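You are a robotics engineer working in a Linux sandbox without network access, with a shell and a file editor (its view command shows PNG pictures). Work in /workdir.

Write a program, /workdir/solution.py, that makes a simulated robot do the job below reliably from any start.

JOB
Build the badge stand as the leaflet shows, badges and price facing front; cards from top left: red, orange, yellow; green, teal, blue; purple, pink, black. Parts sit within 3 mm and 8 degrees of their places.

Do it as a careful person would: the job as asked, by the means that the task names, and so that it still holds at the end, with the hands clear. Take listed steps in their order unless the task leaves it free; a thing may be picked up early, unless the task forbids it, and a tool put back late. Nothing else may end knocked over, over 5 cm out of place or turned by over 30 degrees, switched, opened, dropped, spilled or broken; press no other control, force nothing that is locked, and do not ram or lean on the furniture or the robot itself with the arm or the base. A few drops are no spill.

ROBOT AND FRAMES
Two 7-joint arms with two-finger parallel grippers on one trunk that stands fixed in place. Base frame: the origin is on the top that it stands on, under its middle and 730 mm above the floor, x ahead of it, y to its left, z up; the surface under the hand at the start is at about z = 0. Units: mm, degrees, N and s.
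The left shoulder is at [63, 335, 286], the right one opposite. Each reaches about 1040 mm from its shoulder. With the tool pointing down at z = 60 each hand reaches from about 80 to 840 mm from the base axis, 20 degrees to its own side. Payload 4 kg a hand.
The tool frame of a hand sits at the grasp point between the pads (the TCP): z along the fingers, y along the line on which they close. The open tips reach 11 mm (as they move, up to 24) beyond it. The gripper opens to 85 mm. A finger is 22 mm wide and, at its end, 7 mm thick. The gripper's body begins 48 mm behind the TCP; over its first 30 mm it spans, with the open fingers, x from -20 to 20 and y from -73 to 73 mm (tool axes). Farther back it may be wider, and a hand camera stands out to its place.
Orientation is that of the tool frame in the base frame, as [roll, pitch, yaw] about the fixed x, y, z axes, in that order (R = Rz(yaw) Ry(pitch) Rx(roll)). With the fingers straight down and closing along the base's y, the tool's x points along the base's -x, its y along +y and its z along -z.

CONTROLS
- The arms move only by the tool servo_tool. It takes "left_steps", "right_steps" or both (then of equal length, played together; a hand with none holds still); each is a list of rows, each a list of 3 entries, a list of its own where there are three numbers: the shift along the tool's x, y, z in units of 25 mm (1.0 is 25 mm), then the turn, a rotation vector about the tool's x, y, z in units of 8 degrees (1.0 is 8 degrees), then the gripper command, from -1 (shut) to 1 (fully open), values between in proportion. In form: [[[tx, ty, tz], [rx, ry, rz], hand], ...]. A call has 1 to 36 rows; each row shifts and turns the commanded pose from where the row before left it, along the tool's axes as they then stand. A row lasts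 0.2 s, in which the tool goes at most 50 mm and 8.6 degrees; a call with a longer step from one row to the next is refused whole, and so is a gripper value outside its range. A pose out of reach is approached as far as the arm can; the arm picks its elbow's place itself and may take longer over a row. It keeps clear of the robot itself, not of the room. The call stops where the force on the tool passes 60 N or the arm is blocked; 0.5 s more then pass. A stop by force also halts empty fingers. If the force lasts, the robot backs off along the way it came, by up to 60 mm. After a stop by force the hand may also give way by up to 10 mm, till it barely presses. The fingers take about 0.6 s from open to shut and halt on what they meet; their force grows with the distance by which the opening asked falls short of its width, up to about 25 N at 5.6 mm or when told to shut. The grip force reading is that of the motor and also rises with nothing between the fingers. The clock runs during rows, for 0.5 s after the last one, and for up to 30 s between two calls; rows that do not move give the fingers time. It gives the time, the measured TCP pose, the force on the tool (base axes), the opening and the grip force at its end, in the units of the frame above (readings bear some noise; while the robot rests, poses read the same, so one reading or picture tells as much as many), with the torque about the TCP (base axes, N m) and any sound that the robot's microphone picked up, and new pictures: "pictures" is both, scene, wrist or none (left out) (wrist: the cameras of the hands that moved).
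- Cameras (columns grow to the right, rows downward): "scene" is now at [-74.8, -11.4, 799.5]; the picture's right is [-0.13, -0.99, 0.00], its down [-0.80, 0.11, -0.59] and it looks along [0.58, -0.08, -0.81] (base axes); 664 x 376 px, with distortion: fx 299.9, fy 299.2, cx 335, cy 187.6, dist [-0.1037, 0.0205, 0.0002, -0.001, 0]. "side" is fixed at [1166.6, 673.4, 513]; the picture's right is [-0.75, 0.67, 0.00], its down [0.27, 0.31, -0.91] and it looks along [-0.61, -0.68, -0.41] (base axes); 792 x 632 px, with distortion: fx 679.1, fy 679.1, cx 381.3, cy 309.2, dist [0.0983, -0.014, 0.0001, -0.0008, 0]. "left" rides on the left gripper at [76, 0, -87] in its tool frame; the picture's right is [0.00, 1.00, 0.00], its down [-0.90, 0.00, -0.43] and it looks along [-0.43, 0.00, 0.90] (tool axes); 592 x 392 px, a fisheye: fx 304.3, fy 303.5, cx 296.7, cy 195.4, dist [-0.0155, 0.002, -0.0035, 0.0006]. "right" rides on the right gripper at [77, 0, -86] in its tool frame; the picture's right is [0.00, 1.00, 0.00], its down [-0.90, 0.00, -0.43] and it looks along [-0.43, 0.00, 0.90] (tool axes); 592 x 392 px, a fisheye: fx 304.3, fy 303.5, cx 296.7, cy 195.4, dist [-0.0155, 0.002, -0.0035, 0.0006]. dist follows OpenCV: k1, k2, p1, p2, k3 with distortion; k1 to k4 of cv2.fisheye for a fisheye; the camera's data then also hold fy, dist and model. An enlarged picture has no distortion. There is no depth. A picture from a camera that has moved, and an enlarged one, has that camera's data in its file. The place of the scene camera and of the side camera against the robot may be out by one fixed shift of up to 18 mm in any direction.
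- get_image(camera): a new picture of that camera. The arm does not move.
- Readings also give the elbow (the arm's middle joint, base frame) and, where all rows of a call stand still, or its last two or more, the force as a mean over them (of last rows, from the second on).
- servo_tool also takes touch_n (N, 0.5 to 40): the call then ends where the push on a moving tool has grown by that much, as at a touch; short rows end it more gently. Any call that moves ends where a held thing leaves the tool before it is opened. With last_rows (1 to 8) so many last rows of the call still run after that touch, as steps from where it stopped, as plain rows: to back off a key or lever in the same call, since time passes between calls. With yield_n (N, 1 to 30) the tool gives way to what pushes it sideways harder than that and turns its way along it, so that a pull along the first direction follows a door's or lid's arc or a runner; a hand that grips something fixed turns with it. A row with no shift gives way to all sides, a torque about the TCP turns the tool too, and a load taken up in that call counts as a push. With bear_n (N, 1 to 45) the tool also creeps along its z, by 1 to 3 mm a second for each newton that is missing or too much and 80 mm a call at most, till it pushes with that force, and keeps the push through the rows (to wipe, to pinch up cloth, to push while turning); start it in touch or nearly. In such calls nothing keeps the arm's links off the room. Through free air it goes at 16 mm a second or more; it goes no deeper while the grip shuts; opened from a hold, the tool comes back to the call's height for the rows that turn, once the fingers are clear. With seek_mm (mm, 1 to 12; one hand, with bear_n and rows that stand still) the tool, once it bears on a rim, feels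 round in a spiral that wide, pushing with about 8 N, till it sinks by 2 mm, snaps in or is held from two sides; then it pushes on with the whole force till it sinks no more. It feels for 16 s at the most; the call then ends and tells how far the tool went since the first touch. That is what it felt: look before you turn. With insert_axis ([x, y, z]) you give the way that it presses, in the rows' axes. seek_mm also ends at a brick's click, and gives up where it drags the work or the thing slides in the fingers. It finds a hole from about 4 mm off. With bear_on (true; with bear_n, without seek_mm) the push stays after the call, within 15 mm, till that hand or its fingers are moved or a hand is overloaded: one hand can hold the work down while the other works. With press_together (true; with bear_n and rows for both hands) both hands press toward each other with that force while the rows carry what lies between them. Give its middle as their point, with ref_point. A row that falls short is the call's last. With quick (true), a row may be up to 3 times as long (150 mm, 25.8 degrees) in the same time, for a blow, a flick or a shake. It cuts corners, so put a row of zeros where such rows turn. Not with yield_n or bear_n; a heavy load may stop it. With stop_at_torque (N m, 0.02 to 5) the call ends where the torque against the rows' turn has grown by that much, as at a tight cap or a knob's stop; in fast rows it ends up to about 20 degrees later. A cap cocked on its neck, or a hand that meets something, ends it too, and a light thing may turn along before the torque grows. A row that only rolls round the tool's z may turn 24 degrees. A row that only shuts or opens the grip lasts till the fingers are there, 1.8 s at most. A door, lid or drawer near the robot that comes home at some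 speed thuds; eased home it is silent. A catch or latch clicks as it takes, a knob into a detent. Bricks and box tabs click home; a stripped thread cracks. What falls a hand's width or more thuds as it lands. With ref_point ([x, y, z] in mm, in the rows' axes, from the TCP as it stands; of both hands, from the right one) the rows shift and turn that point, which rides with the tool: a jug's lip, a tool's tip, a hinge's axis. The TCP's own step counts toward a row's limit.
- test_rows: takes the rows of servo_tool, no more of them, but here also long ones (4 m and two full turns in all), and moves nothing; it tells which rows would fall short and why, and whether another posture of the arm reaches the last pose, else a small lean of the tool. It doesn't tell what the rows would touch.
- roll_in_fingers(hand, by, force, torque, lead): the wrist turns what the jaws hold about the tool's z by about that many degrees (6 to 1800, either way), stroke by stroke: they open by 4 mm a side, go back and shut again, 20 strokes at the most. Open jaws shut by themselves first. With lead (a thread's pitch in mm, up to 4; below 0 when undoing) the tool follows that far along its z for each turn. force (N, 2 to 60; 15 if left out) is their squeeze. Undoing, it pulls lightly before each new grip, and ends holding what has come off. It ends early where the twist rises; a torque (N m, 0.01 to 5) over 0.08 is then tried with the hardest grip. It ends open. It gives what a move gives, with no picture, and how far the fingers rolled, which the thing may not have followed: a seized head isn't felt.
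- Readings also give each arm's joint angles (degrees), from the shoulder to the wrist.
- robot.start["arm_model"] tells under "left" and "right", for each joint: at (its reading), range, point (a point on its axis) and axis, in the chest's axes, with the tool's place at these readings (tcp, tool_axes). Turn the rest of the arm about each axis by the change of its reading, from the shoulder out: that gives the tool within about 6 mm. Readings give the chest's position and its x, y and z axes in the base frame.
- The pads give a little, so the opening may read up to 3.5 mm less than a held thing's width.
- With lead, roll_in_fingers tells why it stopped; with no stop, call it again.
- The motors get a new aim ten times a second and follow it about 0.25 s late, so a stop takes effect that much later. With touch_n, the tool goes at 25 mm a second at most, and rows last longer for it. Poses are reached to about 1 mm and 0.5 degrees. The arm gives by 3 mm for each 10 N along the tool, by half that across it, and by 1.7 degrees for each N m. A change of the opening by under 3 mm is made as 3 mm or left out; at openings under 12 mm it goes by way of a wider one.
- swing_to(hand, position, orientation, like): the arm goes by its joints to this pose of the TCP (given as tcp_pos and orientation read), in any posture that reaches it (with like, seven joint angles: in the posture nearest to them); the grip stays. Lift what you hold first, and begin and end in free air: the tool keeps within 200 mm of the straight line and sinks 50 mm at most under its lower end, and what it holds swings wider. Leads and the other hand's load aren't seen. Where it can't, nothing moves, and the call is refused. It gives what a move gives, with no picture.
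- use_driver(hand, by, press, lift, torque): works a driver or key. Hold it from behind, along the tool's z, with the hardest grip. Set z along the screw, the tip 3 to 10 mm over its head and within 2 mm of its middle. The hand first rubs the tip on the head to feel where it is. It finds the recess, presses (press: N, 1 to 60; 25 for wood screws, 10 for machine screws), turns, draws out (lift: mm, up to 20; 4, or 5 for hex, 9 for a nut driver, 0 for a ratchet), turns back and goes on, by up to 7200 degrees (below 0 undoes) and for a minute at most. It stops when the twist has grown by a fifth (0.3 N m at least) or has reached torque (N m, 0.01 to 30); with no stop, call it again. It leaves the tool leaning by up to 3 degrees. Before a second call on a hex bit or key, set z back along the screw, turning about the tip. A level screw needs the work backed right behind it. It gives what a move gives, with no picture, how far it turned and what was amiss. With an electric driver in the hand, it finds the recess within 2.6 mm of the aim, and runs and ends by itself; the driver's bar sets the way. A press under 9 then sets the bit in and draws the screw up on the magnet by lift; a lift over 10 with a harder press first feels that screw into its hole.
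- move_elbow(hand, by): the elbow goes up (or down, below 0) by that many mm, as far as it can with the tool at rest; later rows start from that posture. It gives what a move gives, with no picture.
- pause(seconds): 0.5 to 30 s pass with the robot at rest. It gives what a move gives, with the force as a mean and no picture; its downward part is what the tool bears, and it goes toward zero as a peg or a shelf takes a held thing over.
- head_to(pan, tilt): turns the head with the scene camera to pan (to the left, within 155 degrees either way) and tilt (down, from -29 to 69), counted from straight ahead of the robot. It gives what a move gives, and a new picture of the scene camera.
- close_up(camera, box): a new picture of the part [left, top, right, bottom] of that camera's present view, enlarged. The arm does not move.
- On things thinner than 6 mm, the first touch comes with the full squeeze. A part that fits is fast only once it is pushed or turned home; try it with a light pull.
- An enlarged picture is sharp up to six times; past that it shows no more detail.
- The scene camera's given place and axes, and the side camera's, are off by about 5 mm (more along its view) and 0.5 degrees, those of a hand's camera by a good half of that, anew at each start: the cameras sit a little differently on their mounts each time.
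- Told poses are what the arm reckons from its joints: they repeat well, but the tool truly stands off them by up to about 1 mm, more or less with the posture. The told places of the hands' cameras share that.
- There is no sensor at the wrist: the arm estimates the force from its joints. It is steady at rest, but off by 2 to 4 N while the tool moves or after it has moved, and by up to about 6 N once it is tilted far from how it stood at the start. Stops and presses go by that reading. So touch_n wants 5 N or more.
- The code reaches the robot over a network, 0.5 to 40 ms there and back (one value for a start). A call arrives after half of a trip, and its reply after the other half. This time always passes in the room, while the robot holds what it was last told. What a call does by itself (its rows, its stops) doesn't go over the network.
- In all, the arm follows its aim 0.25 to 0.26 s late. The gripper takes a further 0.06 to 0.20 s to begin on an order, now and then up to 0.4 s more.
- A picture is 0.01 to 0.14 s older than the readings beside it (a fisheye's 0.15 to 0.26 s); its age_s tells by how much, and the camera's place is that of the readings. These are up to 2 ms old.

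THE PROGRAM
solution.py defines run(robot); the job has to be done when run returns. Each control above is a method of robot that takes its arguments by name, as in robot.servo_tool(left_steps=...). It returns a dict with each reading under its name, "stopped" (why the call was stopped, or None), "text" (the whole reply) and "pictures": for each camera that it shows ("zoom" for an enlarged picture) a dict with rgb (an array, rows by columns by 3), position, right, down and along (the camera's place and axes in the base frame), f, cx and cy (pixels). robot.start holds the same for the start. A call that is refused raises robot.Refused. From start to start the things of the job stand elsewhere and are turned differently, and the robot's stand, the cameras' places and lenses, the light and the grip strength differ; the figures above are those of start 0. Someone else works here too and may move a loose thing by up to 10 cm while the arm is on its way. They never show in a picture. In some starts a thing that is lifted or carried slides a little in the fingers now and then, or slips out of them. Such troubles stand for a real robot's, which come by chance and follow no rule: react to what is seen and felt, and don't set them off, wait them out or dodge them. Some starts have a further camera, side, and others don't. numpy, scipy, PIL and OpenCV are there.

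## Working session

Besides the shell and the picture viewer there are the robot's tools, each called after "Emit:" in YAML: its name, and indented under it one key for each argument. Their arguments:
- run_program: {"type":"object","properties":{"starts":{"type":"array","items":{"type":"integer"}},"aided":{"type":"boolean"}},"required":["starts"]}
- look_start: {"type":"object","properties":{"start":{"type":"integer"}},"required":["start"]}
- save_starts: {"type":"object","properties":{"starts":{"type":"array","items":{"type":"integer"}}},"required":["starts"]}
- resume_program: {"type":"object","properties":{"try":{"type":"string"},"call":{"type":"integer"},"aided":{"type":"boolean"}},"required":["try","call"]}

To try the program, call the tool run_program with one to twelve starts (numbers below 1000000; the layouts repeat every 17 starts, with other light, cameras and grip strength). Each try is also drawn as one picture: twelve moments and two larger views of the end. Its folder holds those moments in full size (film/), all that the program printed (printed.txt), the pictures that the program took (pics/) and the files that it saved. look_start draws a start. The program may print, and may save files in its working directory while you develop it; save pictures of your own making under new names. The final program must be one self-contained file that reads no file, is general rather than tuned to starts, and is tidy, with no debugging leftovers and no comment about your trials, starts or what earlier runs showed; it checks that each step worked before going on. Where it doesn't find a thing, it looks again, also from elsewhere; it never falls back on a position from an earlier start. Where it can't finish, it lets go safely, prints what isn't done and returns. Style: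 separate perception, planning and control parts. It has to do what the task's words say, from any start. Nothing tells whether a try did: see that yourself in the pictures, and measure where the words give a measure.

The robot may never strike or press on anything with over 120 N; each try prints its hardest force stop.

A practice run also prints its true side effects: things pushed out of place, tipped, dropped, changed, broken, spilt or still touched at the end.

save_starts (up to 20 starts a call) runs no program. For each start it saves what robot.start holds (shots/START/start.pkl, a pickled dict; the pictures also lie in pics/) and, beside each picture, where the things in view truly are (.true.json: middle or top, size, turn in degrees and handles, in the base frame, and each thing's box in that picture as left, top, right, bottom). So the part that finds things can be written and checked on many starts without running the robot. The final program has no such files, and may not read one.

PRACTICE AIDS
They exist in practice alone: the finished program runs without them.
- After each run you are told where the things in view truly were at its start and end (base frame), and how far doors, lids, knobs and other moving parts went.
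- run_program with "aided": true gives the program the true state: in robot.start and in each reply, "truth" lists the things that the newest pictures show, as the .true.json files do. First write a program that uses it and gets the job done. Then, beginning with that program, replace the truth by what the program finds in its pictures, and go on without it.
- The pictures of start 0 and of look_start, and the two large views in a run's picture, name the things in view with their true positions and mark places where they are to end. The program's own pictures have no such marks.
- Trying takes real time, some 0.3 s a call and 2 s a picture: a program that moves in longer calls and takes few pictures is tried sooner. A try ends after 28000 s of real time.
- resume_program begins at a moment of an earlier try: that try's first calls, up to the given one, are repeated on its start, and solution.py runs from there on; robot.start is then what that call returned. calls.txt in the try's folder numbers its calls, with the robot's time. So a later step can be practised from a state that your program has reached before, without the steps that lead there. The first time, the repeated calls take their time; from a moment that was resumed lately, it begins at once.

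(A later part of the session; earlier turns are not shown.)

```bash
cd /workdir && cat src/c2_search.py src/c3_find.py src/d_kin.py
```

```text
class Survey:
    """Wide pictures laid onto level planes, to search a whole region for a shape."""

    CELL = 2.0

    def __init__(self, pictures, low, high, known=()):
        self.pictures = pictures
        xs, ys = (np.arange(a, b, self.CELL) for a, b in zip(low, high))
        self.grid = np.stack([*np.meshgrid(xs, ys, indexing="ij"), np.zeros((len(xs), len(ys)))], -1)
        self.padded = [cv2.getOptimalDFTSize(n + 80) for n in self.grid.shape[:2]]
        self.fields = [self.edge_field(p, known) for p in pictures]
        self.levels = {}

    @staticmethod
    def edge_field(picture, known):
        """For each pixel the edge's direction and strength as a tensor, and whether nothing known is there."""
        level = picture.rgb.mean(-1, keepdims=True) + 25
        dv, du = (2 * g / level for g in np.gradient(picture.rgb, axis=(0, 1)))
        tensor = np.stack([(du * du).mean(-1), (du * dv).mean(-1), (dv * dv).mean(-1)], -1)
        tensor = cv2.GaussianBlur(tensor, (0, 0), 1.0)
        tensor /= tensor[..., :1] + tensor[..., 2:] + 0.07 ** 2
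        open_view = np.ones(level.shape[:2], np.uint8)
        for body in [*picture.screens, *known]:
            for corners in body.corners().reshape(-1, 8, 3):
                points = (corners[:, None] + corners[None]).reshape(-1, 3) / 2
                if apply(inv(picture.pose), points)[:, 2].min() > 15:
                    cv2.fillConvexPoly(open_view, cv2.convexHull(picture.project(points).astype(np.int32)), 0)
        return np.dstack([tensor, cv2.erode(open_view, np.ones((5, 5)))]).astype(np.float32)

    def mat(self, base):
        """The mat: the rectangle round what has the tint of the ground beside the base."""
        outside = (np.abs(apply(inv(base.pose), self.grid)[..., :2]) - vec(*BASE_SIZE[:2]) / 2).max(-1)
        votes = np.zeros(outside.shape)
        for picture, field in zip(self.pictures, self.fields):
            uv = picture.project(self.grid + MAT_TOP * Z)
            seen = picture.holds(uv) & (picture.sample(uv, field)[..., 3] > 0.5)
            colour = picture.sample(uv) + 3
            tint = np.log(colour[..., 1] / colour[..., 0])
            beside = seen & (outside > 15) & (outside < 45)
            if beside.sum() > 500:
                votes += seen * np.where(np.abs(tint - np.percentile(tint[beside], 65)) < 0.22, 1, -0.7)
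        labels, _ = ndimage.label(ndimage.binary_opening(votes > 0, iterations=3) | (outside < 15))
        cells = np.argwhere(labels == labels[np.unravel_index(outside.argmin(), outside.shape)])
        middle, size, yaw = cv2.minAreaRect(self.grid[tuple(cells.T)][:, :2].astype(np.float32))
        return Body("mat", block(vec(*size, 0) / -2, vec(*size, 2 * MAT_TOP) / 2), upright(*middle, 0, yaw))

    def over(self, body):
        """Which cells lie over a body that is a single block."""
        return (np.abs(apply(inv(body.pose), self.grid)[..., :2]) <= body.shape.corners[:, :2].max(0)).all(-1)

    def level(self, z):
        """Spectra of the evidence for level edges (by direction) and for upright ones at that height."""
        if z not in self.levels:
            lying = standing = count = 0
            for picture, field in zip(self.pictures, self.fields):
                uv = picture.project(self.grid + z * Z)
                uu, uv_, vv, seen = np.moveaxis(picture.sample(uv, field), -1, 0)
                seen = seen * picture.holds(uv)
                a, b = np.gradient(uv[..., 0]), np.gradient(uv[..., 1])
                xx, xy, yy = (uu * a[i] * a[j] + uv_ * (a[i] * b[j] + b[i] * a[j]) + vv * b[i] * b[j]
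                              for i, j in ((0, 0), (0, 1), (1, 1)))
                edge = seen * (uu + vv) * (xx - yy + 2j * xy) / (xx + yy + 1e-9)
                away = (self.grid - picture.pose[:3, 3]) @ np.array([1, 1j, 0])
                lying = lying + edge
                standing = standing - (edge * np.conj(away) ** 2).real / (np.abs(away) ** 2 + 30 ** 2)
                count = count + seen
            self.levels[z] = [scipy.fft.fft2((m / (count + 0.5)).astype(np.complex64), self.padded)
                              for m in (lying, standing)]
        return self.levels[z]

    def scores(self, rows, T):
        """How well the pictures show these probes at pose T, for each shift of T over the grid."""
        mid = apply(T, (rows[:, 0:3] + rows[:, 3:6]) / 2)
        run = (rows[:, 3:6] - rows[:, 0:3]) @ T[:3, :3].T
        weight = np.linalg.norm(run, axis=1)
        rise = np.abs(unit(run)[:, 2])
        standing = rise > 0.95
        upward = (rows[:, 6:12].reshape(-1, 2, 3) @ T[2, :3]).max(1) > 0.3
        heights = np.where(rise > 0.3, np.round(mid[:, 2] / 12) * 12, np.round(mid[:, 2]))
        value = np.where(standing, 1, -np.conj(unit(run[:, :2]) @ np.array([1, 1j])) ** 2) * weight
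        used = np.where(standing, mid[:, 2] > T[2, 3] + 14, upward) & (mid[:, 2] < 130)
        cells = np.round(-mid[:, :2] / self.CELL).astype(int) % self.padded
        total = 0
        for which, z in set(zip(standing[used].astype(int), heights[used])):
            group = used & (standing == which) & (heights == z)
            kernel = np.zeros(self.padded, np.complex64)
            np.add.at(kernel, tuple(cells[group].T), value[group])
            total = total + scipy.fft.fft2(kernel) * self.level(z)[which]
        return scipy.fft.ifft2(total).real[:self.grid.shape[0], :self.grid.shape[1]] / weight[used].sum()

    def candidates(self, kind, rest, yaws, count, area=True):
        """The likeliest poses of a thing that lies as `rest` says, turned by one of the yaws."""
        best, best_yaw = np.full(self.grid.shape[:2], -np.inf), np.zeros(self.grid.shape[:2])
        for yaw in yaws:
            score = self.scores(kind.landmarks, turn(Z, yaw) @ rest)
            best_yaw[score > best] = yaw
            best = np.maximum(best, score)
        peaks = np.argwhere((best == ndimage.maximum_filter(best, 11)) & area)
        peaks = peaks[np.argsort(-best[tuple(peaks.T)])[:count]]
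        return [upright(*self.grid[i, j], best_yaw[i, j]) @ rest for i, j in peaks]


REGION = ((200, -480), (930, 480))
STANCE_DOUBT = (0.6, 0.6, 0.6, 0.06, 0.06, 0.06)
LOOSE_IN_HOLDER = (2, 2, 0.5, 1.5, 0.3, 2)
LOOSE_ON_TABLE = (3, 2, 4, 1, 1, 1)
SLIGHTLY_OFF = (2.5, 2, 2.5, 3, 1, 1)
BORNE_OUT = 0.5
CARD_TINTS = {
    "red": (0.81, 0.31, 0.3), "orange": (1.05, 0.63, 0.34), "yellow": (1.08, 0.94, 0.38),
    "green": (0.43, 0.66, 0.44), "teal": (0.3, 0.61, 0.65), "blue": (0.32, 0.45, 0.74),
    "purple": (0.52, 0.39, 0.66), "pink": (1.02, 0.69, 0.82), "black": (0.26, 0.26, 0.27),
}


def patch(xs, ys, zs):
    return np.array(list(itertools.product(xs, ys, zs)), float)


def colours_at(body, points, face, picture, others):
    """The colours that the picture shows at these points of one of the body's faces."""
    points, eye = apply(body.pose, points), picture.pose[:3, 3]
    uv = picture.project(points)
    keep = picture.holds(uv) & (unit(eye - points) @ body.pose[:3, :3] @ face > 0.3)
    for other in [o for o in others if o is not body] + picture.screens:
        keep &= ~hidden(points, eye, other, 1.0)
    return picture.sample(uv[keep]) + 3 if keep.any() else np.zeros((0, 3))


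def is_drilled(rail, pictures, others):
    """Whether the rail's top is dark where the dowel holes would be."""
    ratios = []
    for picture, end in itertools.product(pictures, (-1, 1)):
        hole = colours_at(rail, patch(end * POST_HOLE + vec(-2, 2), (-2, 2), [22]), Z, picture, others)
        wood = colours_at(rail, patch(end * vec(97, 101), (-5, 5), [22]), Z, picture, others)
        if len(hole) and len(wood):
            ratios.append(np.median(hole) / np.median(wood))
    return bool(ratios) and np.median(ratios) < 0.68


def find_base(pictures, mounts):
    """Finds the base and, since it lies level on the mat, how the hand cameras sit on their mounts."""
    rest = shift(z=MAT_TOP + BASE_SIZE[2])
    for at in Survey(pictures, *REGION).candidates(BASE, rest, range(0, 360, 2), 3):
        base = Part(BASE, at)
        for mount in mounts:
            mount.pose = np.eye(4)
        free = {base: (5, 5, 0.3, 0.05, 0.05, 1.5), **{mount: (4, 4, 7, 0.4, 0.4, 0.4) for mount in mounts}}
        if Fit(pictures, [base], free, starts=48).support(base) > 0.65:
            return base
    return None


def calibrate(base, pictures, mounts):
    free = {base: (2, 2, 0.2, 0.03, 0.03, 0.5), **{mount: (3, 3, 3, 0.3, 0.3, 0.3) for mount in mounts}}
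    free.update({picture.stance: (0.4, 0.4, 0.4, 0.04, 0.04, 0.04) for picture in pictures})
    Fit(pictures, [base], free, starts=6)


def locate(kind, count, pictures, known, rest, yaws, spread, area=lambda survey: True):
    """Up to `count` things of that kind that the pictures bear out, clear of what is known."""
    trials = []
    survey = Survey(pictures, *REGION, known)
    for at in survey.candidates(kind, rest, yaws, 2 * count + 8, area(survey)):
        group = [Part(kind, at)]
        group += group[0].holders
        if clearance(group, known) > (2 if kind.holder else -3):
            fit = Fit(pictures, group, dict.fromkeys(group, spread), known, starts=8)
            shown = [fit.shown(body) for body in group]
            trials.append((np.dot(shown, [fit.support(body) for body in group]) / (sum(shown) + 20), group))
    found, taken = [], []
    for support, group in sorted(trials, key=lambda trial: -trial[0]):
        if support > 0.38 and len(found) < count and clearance(group, taken) > 1:
            found.append(group[0])
            taken += group
    return found


def likeliest(part, guesses, pictures, known, spread):
    """The pose near one of the guesses that the pictures bear out best, or None if they bear out none."""
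    trials = []
    for guess in guesses:
        trial = part.moved(guess)
        fit = Fit(pictures, [trial], {trial: spread}, known, starts=12)
        if fit.grade(trial) > BORNE_OUT and fit.shown(trial) > 40:
            trials.append((fit.shown(trial) * (fit.support(trial) - 0.4), trial.pose))
    return max(trials, key=lambda trial: trial[0])[1] if trials else None


class Scene:
    """The base, the parts and whatever else stands on the table."""

    def __init__(self, base, pictures):
        self.base = base
        self.parts = []
        self.mistaken = []
        self.mat = Survey(pictures, *REGION, [base]).mat(base)
        self.ground = [self.mat, Body("table", block((-200, -1000, -40), (1200, 1000, 0)), np.eye(4))]
        self.fixtures = locate(LEAFLET, 1, pictures, [base], shift(z=3) @ turn(X, -29), range(56, 126, 2),
                               (5, 3, 2, 2, 0.2, 1), lambda survey: ~survey.over(self.mat))

    def bodies(self, *without):
        holders = [holder for part in self.parts for holder in part.holders]
        return [body for body in (self.base, *self.parts, *holders, *self.fixtures) if body not in without]

    def of(self, *kinds):
        return [part for part in self.parts if part.kind in kinds]

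    def lacking(self, *kinds):
        return sum(KIT[kind] for kind in kinds or KIT) - len(self.of(*kinds or KIT))

    def search(self, pictures):
        """Adds the parts that are still lacking, as far as the pictures show them."""
        for kinds, step, span in (((HEADER,), 1.5, 180), ((RAIL, DRILLED), 1.5, 180), ((CHEEK,), 3, 360),
                                  ((POST,), 360, 360), ((CARD,), 6, 180), ((SLATE,), 6, 180)):
            kind, count = kinds[0], self.lacking(*kinds)
            if count <= 0:
                continue
            known = self.bodies() + [part for part in self.mistaken if part.kind is kind]
            for part in locate(kind, count, pictures, known, shift(z=MAT_TOP), np.arange(0, span, step),
                               LOOSE_IN_HOLDER if kind.holder else LOOSE_ON_TABLE,
                               lambda survey: kind.holder is None or survey.over(self.mat)):
                if kind is RAIL and is_drilled(part, pictures, self.bodies()):
                    part = Part(DRILLED, part.pose)
                if self.lacking(part.kind) > 0:
                    self.parts.append(part)

    def recover(self, part, pictures, usual, region):
        """Finds a mislaid part, at one of its usual poses or anywhere in the region; tells whether it did."""
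        known = self.bodies(part)
        best = likeliest(part, usual, pictures, known, SLIGHTLY_OFF)
        if best is None and part.kind.holder is None:
            standing = locate(part.kind, 2, pictures, known, shift(z=MAT_TOP), np.arange(0, 180, 1.5), LOOSE_ON_TABLE)
            best = likeliest(part, [bar.pose for bar in standing], pictures, known, SLIGHTLY_OFF)
        if best is not None:
            part.pose = best
        return best is not None

    def inspect(self, sheet, picture):
        """Takes a close look at a card or the slate: whether it is one, which way its print faces, and its tint."""
        if apply(inv(sheet.pose), picture.pose[:3, 3])[1] > 0:
            sheet.pose = sheet.pose @ turn(Z, 180)
        others = self.bodies(sheet)
        fit = Fit([picture], [sheet, *sheet.holders], dict.fromkeys([sheet, *sheet.holders], LOOSE_IN_HOLDER), others)
        if fit.shown(sheet) > 25 and fit.support(sheet) < 0.35:
            self.parts.remove(sheet)
            self.mistaken.append(sheet)
            return
        width, front, top = np.abs(sheet.shape.corners[:8]).max(0)
        rim = colours_at(sheet, patch(np.linspace(6 - width, width - 6, 12), [-front], top - vec(2.5, 3.5, 4.5)),
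                         -Y, picture, others)
        face = colours_at(sheet, patch(np.linspace(6 - width, width - 6, 45), [-front], top - np.arange(7, 22)),
                          -Y, picture, others)
        if len(rim) < 30 or len(face) < 550:
            return
        tint = np.median(rim, 0)
        lighter = (face / tint).max(1)
        white = np.median(face[lighter >= np.percentile(lighter, 88)], 0)
        if (white / tint).max() < 1.22:
            sheet.pose = sheet.pose @ turn(Z, 180)
            white = np.percentile(picture.rgb, 97, axis=(0, 1))
        sheet.tint = tint / white
        sheet.pose = levelled(sheet.pose) @ turn(X, sheet.kind.slump)

    def name_cards(self):
        """Gives each card the colour name that suits its tint, using each name once."""
        cards = self.of(CARD)
        seen, known = np.log([card.tint + 0.1 for card in cards]), np.log(np.array([*CARD_TINTS.values()]) + 0.1)
        seen += known.mean(0) - seen.mean(0)
        for card, name in zip(*linear_sum_assignment(((seen[:, None] - known) ** 2).sum(-1))):
            cards[card].name = f"{[*CARD_TINTS][name]} card"


# ============================================================================
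# Planning: postures, paths, grips and viewpoints.
# ============================================================================

LIFT = 22.0
OPEN_AIR = 310.0
HIGH_HOVER = 12.0
LOW_HOVER = 4.0
HOLD_DOUBT = (2.0, 0.5, 2.0, 0.4, 2.0, 0.4)
SLID_DOUBT = (3.0, 0.6, 3.0, 0.5, 5.0, 0.5)
JAW_ROOM = (7.5, 5.5, 4.0)
SEATED_MM = 2.5
SEATED_DEGREES = 6.0


class Kinematics:
    """One arm's reach, and its joint angles when the elbow stands over the line from shoulder to wrist."""

    def __init__(self, start, hand):
        model = start["arm_model"][hand]
        chest = pose(np.array(start["chest axes"], float).T, start["chest position"])
        points = apply(chest, [*model["point"], model["tcp"]])
        self.shoulder, elbow, wrist, tip = points[1::2]
        self.upper = np.linalg.norm(elbow - self.shoulder)
        self.span = self.upper + np.linalg.norm(wrist - elbow)
        self.wrist_back = np.linalg.norm(tip - wrist)
        self.spin_sign = np.sign(np.dot(model["axis"][6], tip - wrist))
        self.signs = vec(np.sign(model["axis"][0][2]), 1, 1, 1, self.spin_sign, 1, self.spin_sign)

    def wrist(self, T):
        return T[:3, 3] - self.wrist_back * T[:3, 2]

    def slack(self, T):
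        """How much farther the arm could stretch."""
        return self.span - np.linalg.norm(self.wrist(T) - self.shoulder)

    def elbow(self, T):
        line = self.wrist(T) - self.shoulder
        length = min(np.linalg.norm(line), self.span)
        along = (length ** 2 + self.upper ** 2 - (self.span - self.upper) ** 2) / (2 * length)
        up = unit(np.cross(np.cross(line, Z), line))
        return self.shoulder + along * unit(line) + math.sqrt(max(self.upper ** 2 - along ** 2, 0)) * up

    def eased(self, T, slack=15.0):
        """T, with the wrist swung about the fingers toward the shoulder as far as it takes to reach it."""
        for _ in range(45):
            if self.slack(T) >= slack:
                break
            T = pose(turn(np.cross(-T[:3, 2], self.shoulder - T[:3, 3]), 1)[:3, :3] @ T[:3, :3], T[:3, 3])
        return T

    def posture(self, T):
        wrist, elbow = self.wrist(T), self.elbow(T)
        bearing = math.degrees(math.atan2(wrist[1] - self.shoulder[1], wrist[0] - self.shoulder[0]))
        links = apply(turn(Z, -bearing), [elbow - self.shoulder, wrist - elbow])
        upper, fore = np.degrees(np.arctan2(links[:, 0], links[:, 2]))
        R = turn(Y, -fore) @ turn(Z, -bearing) @ T
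        hand = np.degrees(np.arctan2([R[1, 2], math.hypot(*R[:2, 2]), -R[2, 1]], [R[0, 2], R[2, 2], R[2, 0]]))
        return self.signs * vec(bearing, upper, 0, (fore - upper) % 360, *hand)

    def ease(self, T):
        """A measure, in degrees, of how far the joints are from their ends, a straight wrist and an upright arm."""
        _, lift, _, bend, roll, flex, spin = self.posture(T)
        return min(2 * min(lift, flex - 14, 117 - flex), 145 - bend, 135 - abs(roll), (175 - abs(spin)) / 2)

    def reaches(self, T, slack=8.0, ease=17.0):
        """Whether T can be held with room to spare."""
        return self.slack(T) >= slack and self.ease(T) >= ease

    def line(self, A, B):
        """The way from A to B as a function of 0 to 1, turning the wrist the way its joint allows."""
        spin = self.spin_sign * (self.posture(B)[6] - self.posture(A)[6]) if gap(A, B)[1] > 30 else 0.0
        step = untwist(inv(A) @ B @ turn(Z, -spin))
        whirl = np.linalg.norm(step[3:] + spin * Z) + 0.2 * min(np.linalg.norm(step[3:]), abs(spin))
        return (lambda s: A @ twist(step * s) @ turn(Z, spin * s)), np.linalg.norm(step[:3]), whirl

    def rows(self, start, waypoints, pace):
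        """Poses one row apart through the waypoints, starting and ending each stretch gently."""
        poses = []
        for A, B in zip([start] + waypoints, waypoints):
            way, length, whirl = self.line(A, B)
            effort = max(length / pace, whirl / 7.5)
            speeds = np.ones(max(1, math.ceil(effort)))
            if length > 30 and pace > 20 or whirl > 12:
                speeds = np.concatenate([[0.4], np.ones(max(1, math.ceil(effort - 0.7))), [0.3]])
            poses += [way(s) for s in np.cumsum(speeds) / speeds.sum()]
        return poses


def look_pose(target, distance, heading, dip, above=8.0):
    """The tool pose whose camera sees the target from that far, `dip` below level and `above` its middle."""
    T = tool_down(heading, 90 - dip - 25.5 + above)
    sight = apply(turn(Z, heading) @ turn(Y, dip), X)
    return shift(*(np.asarray(target, float) - distance * sight - T[:3, :3] @ CAMERA_MOUNT[:3, 3])) @ T
```

```bash
cd /workdir && cat src/e_plan.py src/f_control.py
```

```text
class Seat:
    """A place in the stand: the kind of part it takes, the seats that carry it, and the part once it is in."""

    def __init__(self, name, kind, bearers=(), mouth=None):
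        self.name, self.kind, self.bearers, self.mouth = name, kind, bearers, mouth
        self.part = None

    def carriers(self):
        return [seat.part for seat in self.bearers]

    def suits(self, part):
        return part.kind is self.kind and (part.kind is not CARD or part.name == self.name)

    def goal(self, above=None):
        """The part's pose when it is home, or when its foot is that far above the mouth."""
        mouth = self.mouth(*(part.pose for part in self.carriers()))
        return mouth @ shift(z=-self.kind.depth if above is None else above)

    def rest(self):
        return self.goal() @ turn(X, self.kind.slump)

    def height(self, part):
        """How far the part's foot is above the mouth."""
        return (inv(self.goal(0)) @ part.pose)[2, 3]

    def take(self, part):
        """Counts the part as built in if it sits here within the tolerance, and tells whether it does."""
        for angle in self.kind.turns:
            error = inv(self.rest()) @ part.pose @ turn(Z, angle)
            miss = np.linalg.norm(apply(error, self.kind.foot) - self.kind.foot, axis=1).max()
            if miss < SEATED_MM and tilt_of(error) < SEATED_DEGREES:
                self.part, part.pose = part, part.pose @ turn(Z, angle)
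                return True
        return False

    def scope(self, part):
        """Points round the part and the nearby bits of what carries it."""
        back = inv(self.goal(0))
        reach = np.abs(self.kind.shape.corners).max(0) + 32
        near = [np.clip(apply(back, carrier.corners()), -reach, reach) for carrier in self.carriers()]
        return np.vstack([part.corners(), *(apply(inv(back), points) for points in near)])


def leaflet_steps(base):
    """The leaflet's steps, each a list of seats.  Facing the stand's front, left to right is along the base's y."""

    def fixed(T):
        return lambda carrier: carrier @ T

    def bridging(point):
        return lambda left, right: spanning(apply(left, point), apply(right, point))

    ground = Seat("base", BASE)
    ground.part = base
    sides = (("left", -1), ("right", 1))
    cheeks = [Seat(f"{name} cheek", CHEEK, [ground], fixed(shift(CHEEK_SLOT[0], s * CHEEK_SLOT[1])))
              for name, s in sides]
    rails = [Seat(f"{name} rail", kind, cheeks, bridging(vec(x, 0, top)))
             for name, kind, (x, top) in zip(("low", "middle", "top"), (RAIL, RAIL, DRILLED), CHEEK_STEPS)]
    lean = turn(X, CARD_LEAN)
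    cards = [[Seat(f"{colour} card", CARD, [rail], fixed(shift((i - 1) * CARD_PITCH, 0, RAIL_SIZE[2]) @ lean))
              for i, colour in enumerate(row)] for row, rail in zip(CARD_ROWS, rails[::-1])]
    posts = [Seat(f"{name} dowel", POST, rails[-1:], fixed(shift(s * POST_HOLE, 0, RAIL_SIZE[2]))) for name, s in sides]
    header = Seat("header", HEADER, posts, bridging(vec(0, 0, POST_LENGTH)))
    slate = Seat("price slate", SLATE, [ground], fixed(shift(SLATE_SLOT) @ turn(Z, 90)))
    return [cheeks, rails[:2], rails[2:], *cards, posts, [header], [slate]]


class Grip:
    """A way for one arm to hold a part: the tool's pose in the part's frame, and the jaws' width."""

    def __init__(self, arm, part, tool, width, cost):
        self.arm, self.part, self.tool, self.width, self.cost = arm, part, tool, width, cost
        self.opening = width + 2 * JAW_ROOM[0]
        self.spin = 0

    @property
    def delicate(self):
        """Whether it takes a card by its edges, which must be held but not squeezed."""
        return self.part.kind is CARD and self.width > 50

    def at(self, part_pose):
        return part_pose @ self.tool

    def turned(self, degrees):
        """The same grip on a part that looks alike when turned by that much."""
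        grip = copy.copy(self)
        grip.tool = turn(Z, degrees) @ self.tool
        return grip

    def straddles(self):
        """Whether nothing but the pads' faces meets the part."""
        hand = Body("hand", hand_shape(math.ceil(self.width + 1)), self.tool)
        return separation(hand, self.part.moved(np.eye(4))) > 0.2

    def fit_opening(self, poses, obstacles, margin):
        """Narrows the opening until the hand keeps the margin at these poses; tells whether it does."""
        if all(self.arm.kin.reaches(T, 6, 5 * margin) for T in poses):
            for opening in (self.width + 2 * room for room in JAW_ROOM):
                if opening <= self.opening and all(clearance(self.arm.bodies(T, opening), obstacles) >= margin
                                                   for T in poses):
                    self.opening = opening
                    return True
        return False


def backed(T, by):
    """The tool pose drawn back as nearly upward as the open pads can slide."""
    return shift(*by * unit(Z - T[2, 1] * T[:3, 1])) @ T


def squared(hold, planned):
    """The part's pose in the hand once the pads have centred it and turned it flat against them."""
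    step = untwist(hold @ inv(planned))
    return twist(step * vec(1, 0, 1, 0, 1, 0)) @ planned


def doubt_in_hand(hold, spread):
    """Spreads along and about the tool's axes at the pads, as a covariance in the held part's axes."""
    pads = inv(hold) @ shift(z=12)
    R, lever = pads[:3, :3], np.cross(np.eye(3), pads[:3, 3])
    carry = np.block([[R, np.radians(lever @ R)], [np.zeros((3, 3)), R]])
    return carry @ np.diag(np.square(spread)) @ carry.T


def seating_grips(arms, part, seat):
    """Grips that leave the foot free, best first: upright, central, by the nearer arm, its camera on the outside."""
    grips, usual, goal = [], part.kind.pinches[0][0], seat.goal()
    for arm, pinch, flip, lean in itertools.product(arms, part.kind.pinches, (0, 180), range(-45, 46, 5)):
        x, low, axis, width = pinch
        tool, tip = tool_down(flip + (90 if axis is X else 0), lean), fingertip(width)
        pad = tool[:3, 2] * (tip - 8)
        tool = shift(x - pad[0], -pad[1], low - tip * tool[2, 2] + PAD_HALF * abs(tool[2, 0])) @ tool
        cost = abs(lean) / 8 + abs(x - usual) / 25 - arm.sign * (part.pose[1, 3] / 150 + 0.2 * (goal @ tool)[1, 0])
        grips.append(Grip(arm, part, tool, width, cost))
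    return sorted(grips, key=lambda grip: grip.cost)


def handiest(grip, at):
    """The turns that leave the part alike, first those with the camera on the far side and the most reach left."""
    poses = {angle: grip.turned(angle).at(at) for angle in grip.part.kind.turns}
    return sorted(poses, key=lambda angle: -poses[angle][0, 0] - grip.arm.kin.slack(poses[angle]) / 100)


def for_seat(grip, seat, obstacles, margin):
    """The grip, turned so that the hand can set the part into the seat, or None."""
    for angle in handiest(grip, seat.goal()):
        turned = grip.turned(angle)
        poses = [turned.at(seat.goal(above)) for above in (None, HIGH_HOVER)]
        if turned.fit_opening(poses, obstacles, margin) and turned.straddles():
            return turned
    return None


def choose_grip(arms, part, seat, scene):
    """The cheapest grip on the part that works both where it is and at the seat, or None."""
    options = [grip for grip in seating_grips(arms, part, seat) if grip.at(part.gripped)[2, 2] < -0.5]
    obstacles = scene.bodies(part) + (scene.ground if tilt_of(part.gripped) > 3 else [])
    for margin, option in itertools.product((3.5, 1.5), options):
        grip = for_seat(option, seat, obstacles, margin)
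        for spin in handiest(grip, part.gripped) if grip else ():
            T = grip.turned(spin).at(part.gripped)
            if grip.fit_opening([T, backed(T, LIFT)], obstacles, margin):
                grip.spin, grip.cost = spin, grip.cost - margin
                return grip
    return None


def choose_part(arms, parts, seat, twin, scene):
    """The grip on whichever part suits the seat, bearing in mind that the other must suit its twin."""
    plans = []
    for part in parts:
        grip = choose_grip(arms, part, seat, scene)
        if grip:
            rest = [choose_grip(arms, other, twin, scene) for other in parts if twin and other is not part]
            plans.append((grip.cost + sum(later.cost if later else 20 for later in rest), grip))
    return min(plans, key=lambda plan: plan[0])[1] if plans else None


def room(arm, T, obstacles, other):
    """How far the arm and its load stay from the things, and less by a margin from the other arm."""
    movers = arm.laden(T)
    return min(clearance(movers, obstacles), clearance(movers, other, 60) - 20)


def route(arm, start, goal, obstacles, other):
    """Waypoints that take the arm to the goal clear of everything, or None.

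    It rises, crosses as low as it can and comes down; an empty hand in open air goes straight.
    """
    kin = arm.kin

    def clear(A, B, margin):
        way, length, whirl = kin.line(A, B)
        stops = (way(s) for s in np.linspace(0, 1, 2 + int(length / 20 + whirl / 6)))
        return all(kin.slack(T) > 2 and kin.ease(T) > tight and room(arm, T, obstacles, other) >= margin for T in stops)

    ends = (start, goal)
    tight = min(6, *(kin.ease(T) - 3 for T in ends))
    free = [room(arm, T, obstacles, other) for T in ends]
    margins = [min(8.0, space / 2, space - 1.5) for space in free]
    if margins[1] < -3:
        return None
    open_air = [arm.load is None and space > 24 for space in free]
    for margin, height in itertools.product((16, 7), np.arange(max(T[2, 3] for T in ends), 420, 20)):
        tops = [kin.eased(at_height(T, height), min(15, kin.slack(T))) for T in ends]
        choices = [(T, top) if straight else (top,) for T, top, straight in zip(ends, tops, open_air)]
        for over in itertools.product(*choices):
            if clear(*over, margin + 6 * any(open_air)) and all(map(clear, ends, over, margins)):
                return [T for T, before in zip([*over, goal], [start, *over]) if max(gap(before, T)) > 0.5]
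    return None


def passage(arm, other, goal, obstacles):
    """Moves, as (arm, waypoints), that bring the arm to the goal; either arm may have to stand aside first."""
    for legs in ([(arm, goal)],
                 [(other, parked(other)), (arm, goal)],
                 [(other, parked(other)), (arm, parked(arm)), (arm, goal)],
                 [(arm, parked(arm)), (other, parked(other)), (arm, goal)]):
        at, moves = {arm: arm.aim, other: other.aim}, []
        if other.load is not None:
            legs = [leg for leg in legs if leg[0] is arm]
        for mover, to in legs:
            still = other if mover is arm else arm
            path = route(mover, at[mover], to, obstacles, still.laden(at[still]))
            if path is None:
                break
            moves.append((mover, path))
            at[mover] = to
        else:
            return moves
    return None


def resting_places(arm, scene):
    """Tool poses, roomiest first, that hold the load just above a free patch of the mat."""
    obstacles, places = scene.bodies(arm.load), []
    for x, y, angle in itertools.product(range(400, 781, 40), range(-400, 401, 40), (0, 90, -90)):
        T = upright(x, y, 0, angle) @ pose(arm.aim[:3, :3])
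        T = raised(T, MAT_TOP + 12 - arm.load.moved(T @ arm.hold).bounds()[0][2])
        on_mat = np.abs(apply(inv(scene.mat.pose), T[:3, 3])) < scene.mat.shape.corners.max(0) - 40
        if on_mat[:2].all() and arm.kin.slack(T) > 30:
            places.append((clearance(arm.laden(T), obstacles, 60) - gap(T, arm.aim)[0] / 30, T))
    return [T for _, T in sorted(places, key=lambda place: -place[0])[:20] if arm.kin.reaches(T)]


def parked(arm):
    return shift(480, arm.sign * 400, 330) @ tool_down(-arm.sign * 90)


def viewpoints(arm, target, obstacles, other, headings, dips, distances):
    """Poses from which the arm can look at the target, well clear of everything."""
    for heading, dip, distance, above in itertools.product(headings, dips, distances, (8, -12)):
        T = look_pose(target, distance, heading, dip, above)
        if arm.kin.slack(T) > 12 and T[2, 2] < -0.6 and T[2, 3] > 120:
            bodies = arm.bodies(T, 85)
            if clearance(bodies, obstacles) > 25 and clearance(bodies, other, 60) > 45 and arm.kin.reaches(T):
                yield T


def lookouts(observer, grip, at, companions, passing, obstacles):
    """Poses for the observer, sorted by how well they and the worker's camera pin down the part at that pose.

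    They keep clear of the worker there and at the poses that it will be `passing`.
    """
    worker, part, T = grip.arm, grip.part.moved(at), grip.at(at)
    at_work = worker.bodies(T, grip.width)
    busy = [body for tool in (T, *passing) for body in worker.bodies(tool, 40)]

    def doubt(lookout):
        views = [worker.view(T, at_work), observer.view(lookout, at_work + observer.bodies(lookout, 85))]
        free = {part: doubt_in_hand(inv(grip.tool), HOLD_DOUBT), views[1].stance: STANCE_DOUBT}
        return Forecast(views, [part, *companions], free, obstacles).doubt(part, grip.part.kind.foot)

    headings = -observer.sign * np.arange(30, 211, 20)
    options = [(doubt(lookout), lookout) for lookout in viewpoints(observer, at[:3, 3], [*obstacles, part], busy,
                                                                   headings, (35, 50, 65), (240, 320, 400, 500))]
    stay = observer.bodies(observer.aim, 85)
    if clearance(stay, [*obstacles, part]) > 25 and clearance(stay, busy, 60) > 45:
        options.append((0.85 * doubt(observer.aim), observer.aim))
    return [lookout for _, lookout in sorted(options, key=lambda option: option[0])][:6] + [parked(observer)]


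def ring_of_views(arms, target, obstacles, count):
    """Poses, for each arm, that between them see the target from sides as different as can be."""
    options = [(arm, T) for arm in arms
               for T in viewpoints(arm, target, obstacles, [], range(0, 360, 30), (45, 62, 80), (260, 330, 430))]
    eyes = np.array([apply(T, CAMERA_MOUNT[:3, 3]) - target for _, T in options]).reshape(-1, 3)
    novelty, chosen = np.full(len(options), 0.8), []
    for _ in range(min(count, len(options))):
        chosen.append(np.argmax(novelty - np.linalg.norm(eyes, axis=1) / 900 + unit(eyes)[:, 2] / 4))
        novelty = np.minimum(novelty, np.linalg.norm(unit(eyes) - unit(eyes[chosen[-1]]), axis=1))
    return {arm: sorted((options[i][1] for i in chosen if options[i][0] is arm),
                        key=lambda T: arm.kin.posture(T)[6]) for arm in arms}
# ============================================================================
# Control: one arm's motion, grip and camera.
# ============================================================================


class Trouble(Exception):
    """A step did not work."""


class Mislaid(Trouble):
    """A part is not where it was taken to be."""

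    def __init__(self, part, why):
        super().__init__(f"the {part.name} {why}")
        self.part = part


class Arm:
    """Drives one arm and remembers what it was last told and what it holds."""

    def __init__(self, robot, side, readings):
        self.robot, self.side, self.readings = robot, side, readings
        self.kin = Kinematics(robot.start, side)
        self.mount = Body("mount", None, np.eye(4))
        self.lens = Picture(robot.start["pictures"][side], self.mount)
        self.sign = 1 if side == "left" else -1
        self.aim = self.pose
        self.opening = 85.0
        self.load = None
        self.hold = None
        self.held_width = 0.0

    def read(self, name):
        return self.readings[f"{self.side}_{name}"]

    @property
    def pose(self):
        return pose(Rotation.from_euler("xyz", self.read("orientation"), degrees=True).as_matrix(), self.read("tcp_pos"))

    @property
    def width(self):
        return min(max(self.read("gripper_width"), 0.0), 85.0)

    def bodies(self, T=None, opening=None):
        """The hand and forearm as they stand, or as they would stand at T."""
        elbow = vec(*self.read("elbow")) if T is None else self.kin.elbow(T)
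        T = self.pose if T is None else T
        hand = Body("hand", hand_shape(round(self.width if opening is None else opening)), T)
        return [hand, link_body(self.kin.wrist(T), elbow, 50)]

    def laden(self, T):
        """The hand, the forearm and the load, as they would stand at T."""
        if self.load is None:
            return self.bodies(T, max(self.width, self.opening))
        return self.bodies(T) + [self.load.moved(T @ self.hold)]

    def call(self, action, **arguments):
        reply = action(**arguments)
        self.readings.update(reply)
        if reply["stopped"] or "out of reach" in reply["text"]:
            self.aim = self.pose
        self.check_load("left the tool" in (reply["stopped"] or ""))
        return reply["stopped"] or ("out of reach" if "out of reach" in reply["text"] else None)

    def check_load(self, gone=False):
        """Keeps the load's pose up to date, and notices when it has slipped out."""
        if self.load is not None:
            self.load.pose = self.pose @ self.hold
            if gone or self.width < self.held_width / 2:
                part, self.load, self.aim = self.load, None, self.pose
                part.pose = at_height(part.pose, MAT_TOP)
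                raise Mislaid(part, "slipped out of the fingers")

    def follow(self, poses, rest=0, **options):
        """Goes through the poses, one a row, then rests; returns why it stopped early, if it did."""
        grip = float(np.clip(self.opening / 42.5 - 1, -1, 1))
        poses = list(poses) + [poses[-1] if len(poses) else self.aim] * rest
        for first in range(0, len(poses), 36):
            batch = [self.aim] + poses[first:first + 36]
            steps = [untwist(inv(a) @ b) for a, b in zip(batch, batch[1:])]
            rows = [[(step[:3] / 25).tolist(), (step[3:] / 8).tolist(), grip] for step in steps]
            stopped = self.call(self.robot.servo_tool, **{f"{self.side}_steps": rows}, pictures="none", **options)
            distance, angle = gap(batch[-1], self.pose)
            if stopped or distance > 25 or angle > 10:
                self.aim = self.pose
                return stopped or "fell short"
            self.aim = batch[-1]
        return None

    def move(self, waypoints, rest=2, pace=45.0, **options):
        """Runs smoothly through the waypoints."""
        stopped = self.follow(self.kin.rows(self.aim, waypoints, pace), rest, **options)
        if not stopped and rest >= 2:
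            self.aim = blend(self.aim, self.pose, 0.4)
        return stopped

    def journey(self, waypoints, rest):
        """A long move; it starts with the elbow up, since the arm lets it wander."""
        if abs(self.read("joint angles")[2]) > 35:
            self.call(self.robot.move_elbow, hand=self.side, by=300)
        return self.move(waypoints, rest)

    def creep(self, T):
        """Goes to a pose close by; the arm ignores the smallest steps, so it comes in from above."""
        return self.move([raised(T, 3), T], 3, pace=4, touch_n=9)

    def swing(self, T):
        """Rises into the open air and goes to T by the joints, into the elbow-up posture."""
        self.move([self.kin.eased(at_height(self.aim, max(self.aim[2, 3], OPEN_AIR + 30)))], 0)
        angles = Rotation.from_matrix(T[:3, :3]).as_euler("xyz", degrees=True)
        if self.pose[2, 3] > OPEN_AIR:
            with contextlib.suppress(self.robot.Refused):
                self.call(self.robot.swing_to, hand=self.side, position=T[:3, 3].tolist(),
                          orientation=angles.tolist(), like=self.kin.posture(T).tolist())
        self.aim = self.pose

    def grip(self, opening):
        self.opening = opening
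        self.follow([], rest=3)

    def clasp(self, width, delicate):
        """Closes on something of that width, and tells whether it is between the fingers."""
        if not delicate:
            self.grip(0)
            return max(width - 3.5, 0.6) < self.width < width + 2
        for short in (1.2, 1.7, 2.2):
            self.grip(width - short)
            if self.read("finger_force") > 1.4:
                return self.width < width + 2.5
            self.grip(width + 5)
        return False

    def take(self, part, hold):
        self.load, self.hold, self.held_width = part, hold, self.width
        self.check_load()

    def view(self, T, screens=()):
        """What the camera would cover with the tool at T."""
        view = copy.copy(self.lens)
        view.stance, view.screens = Body("stance", None, T @ CAMERA_MOUNT), list(screens)
        return view

    def box_around(self, points, margin=8.0):
        """The part of the camera's picture that holds the points."""
        view = self.view(self.pose)
        uv = view.project(points)
        low, high = uv.min(0) - margin, uv.max(0) + margin
        low, high = np.clip(low, 0, view.size - 41), np.clip(high, 40, view.size - 1)
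        return [*low.tolist(), *np.maximum(high, low + 40).tolist()]

    def picture(self, screens, points=None):
        """A wide picture, or a close-up of the points."""
        if points is None:
            data = self.robot.get_image(camera=self.side)["pictures"][self.side]
        else:
            data = self.robot.close_up(camera=self.side, box=self.box_around(points))["pictures"]["zoom"]
        return Picture(data, self.mount, screens)
```

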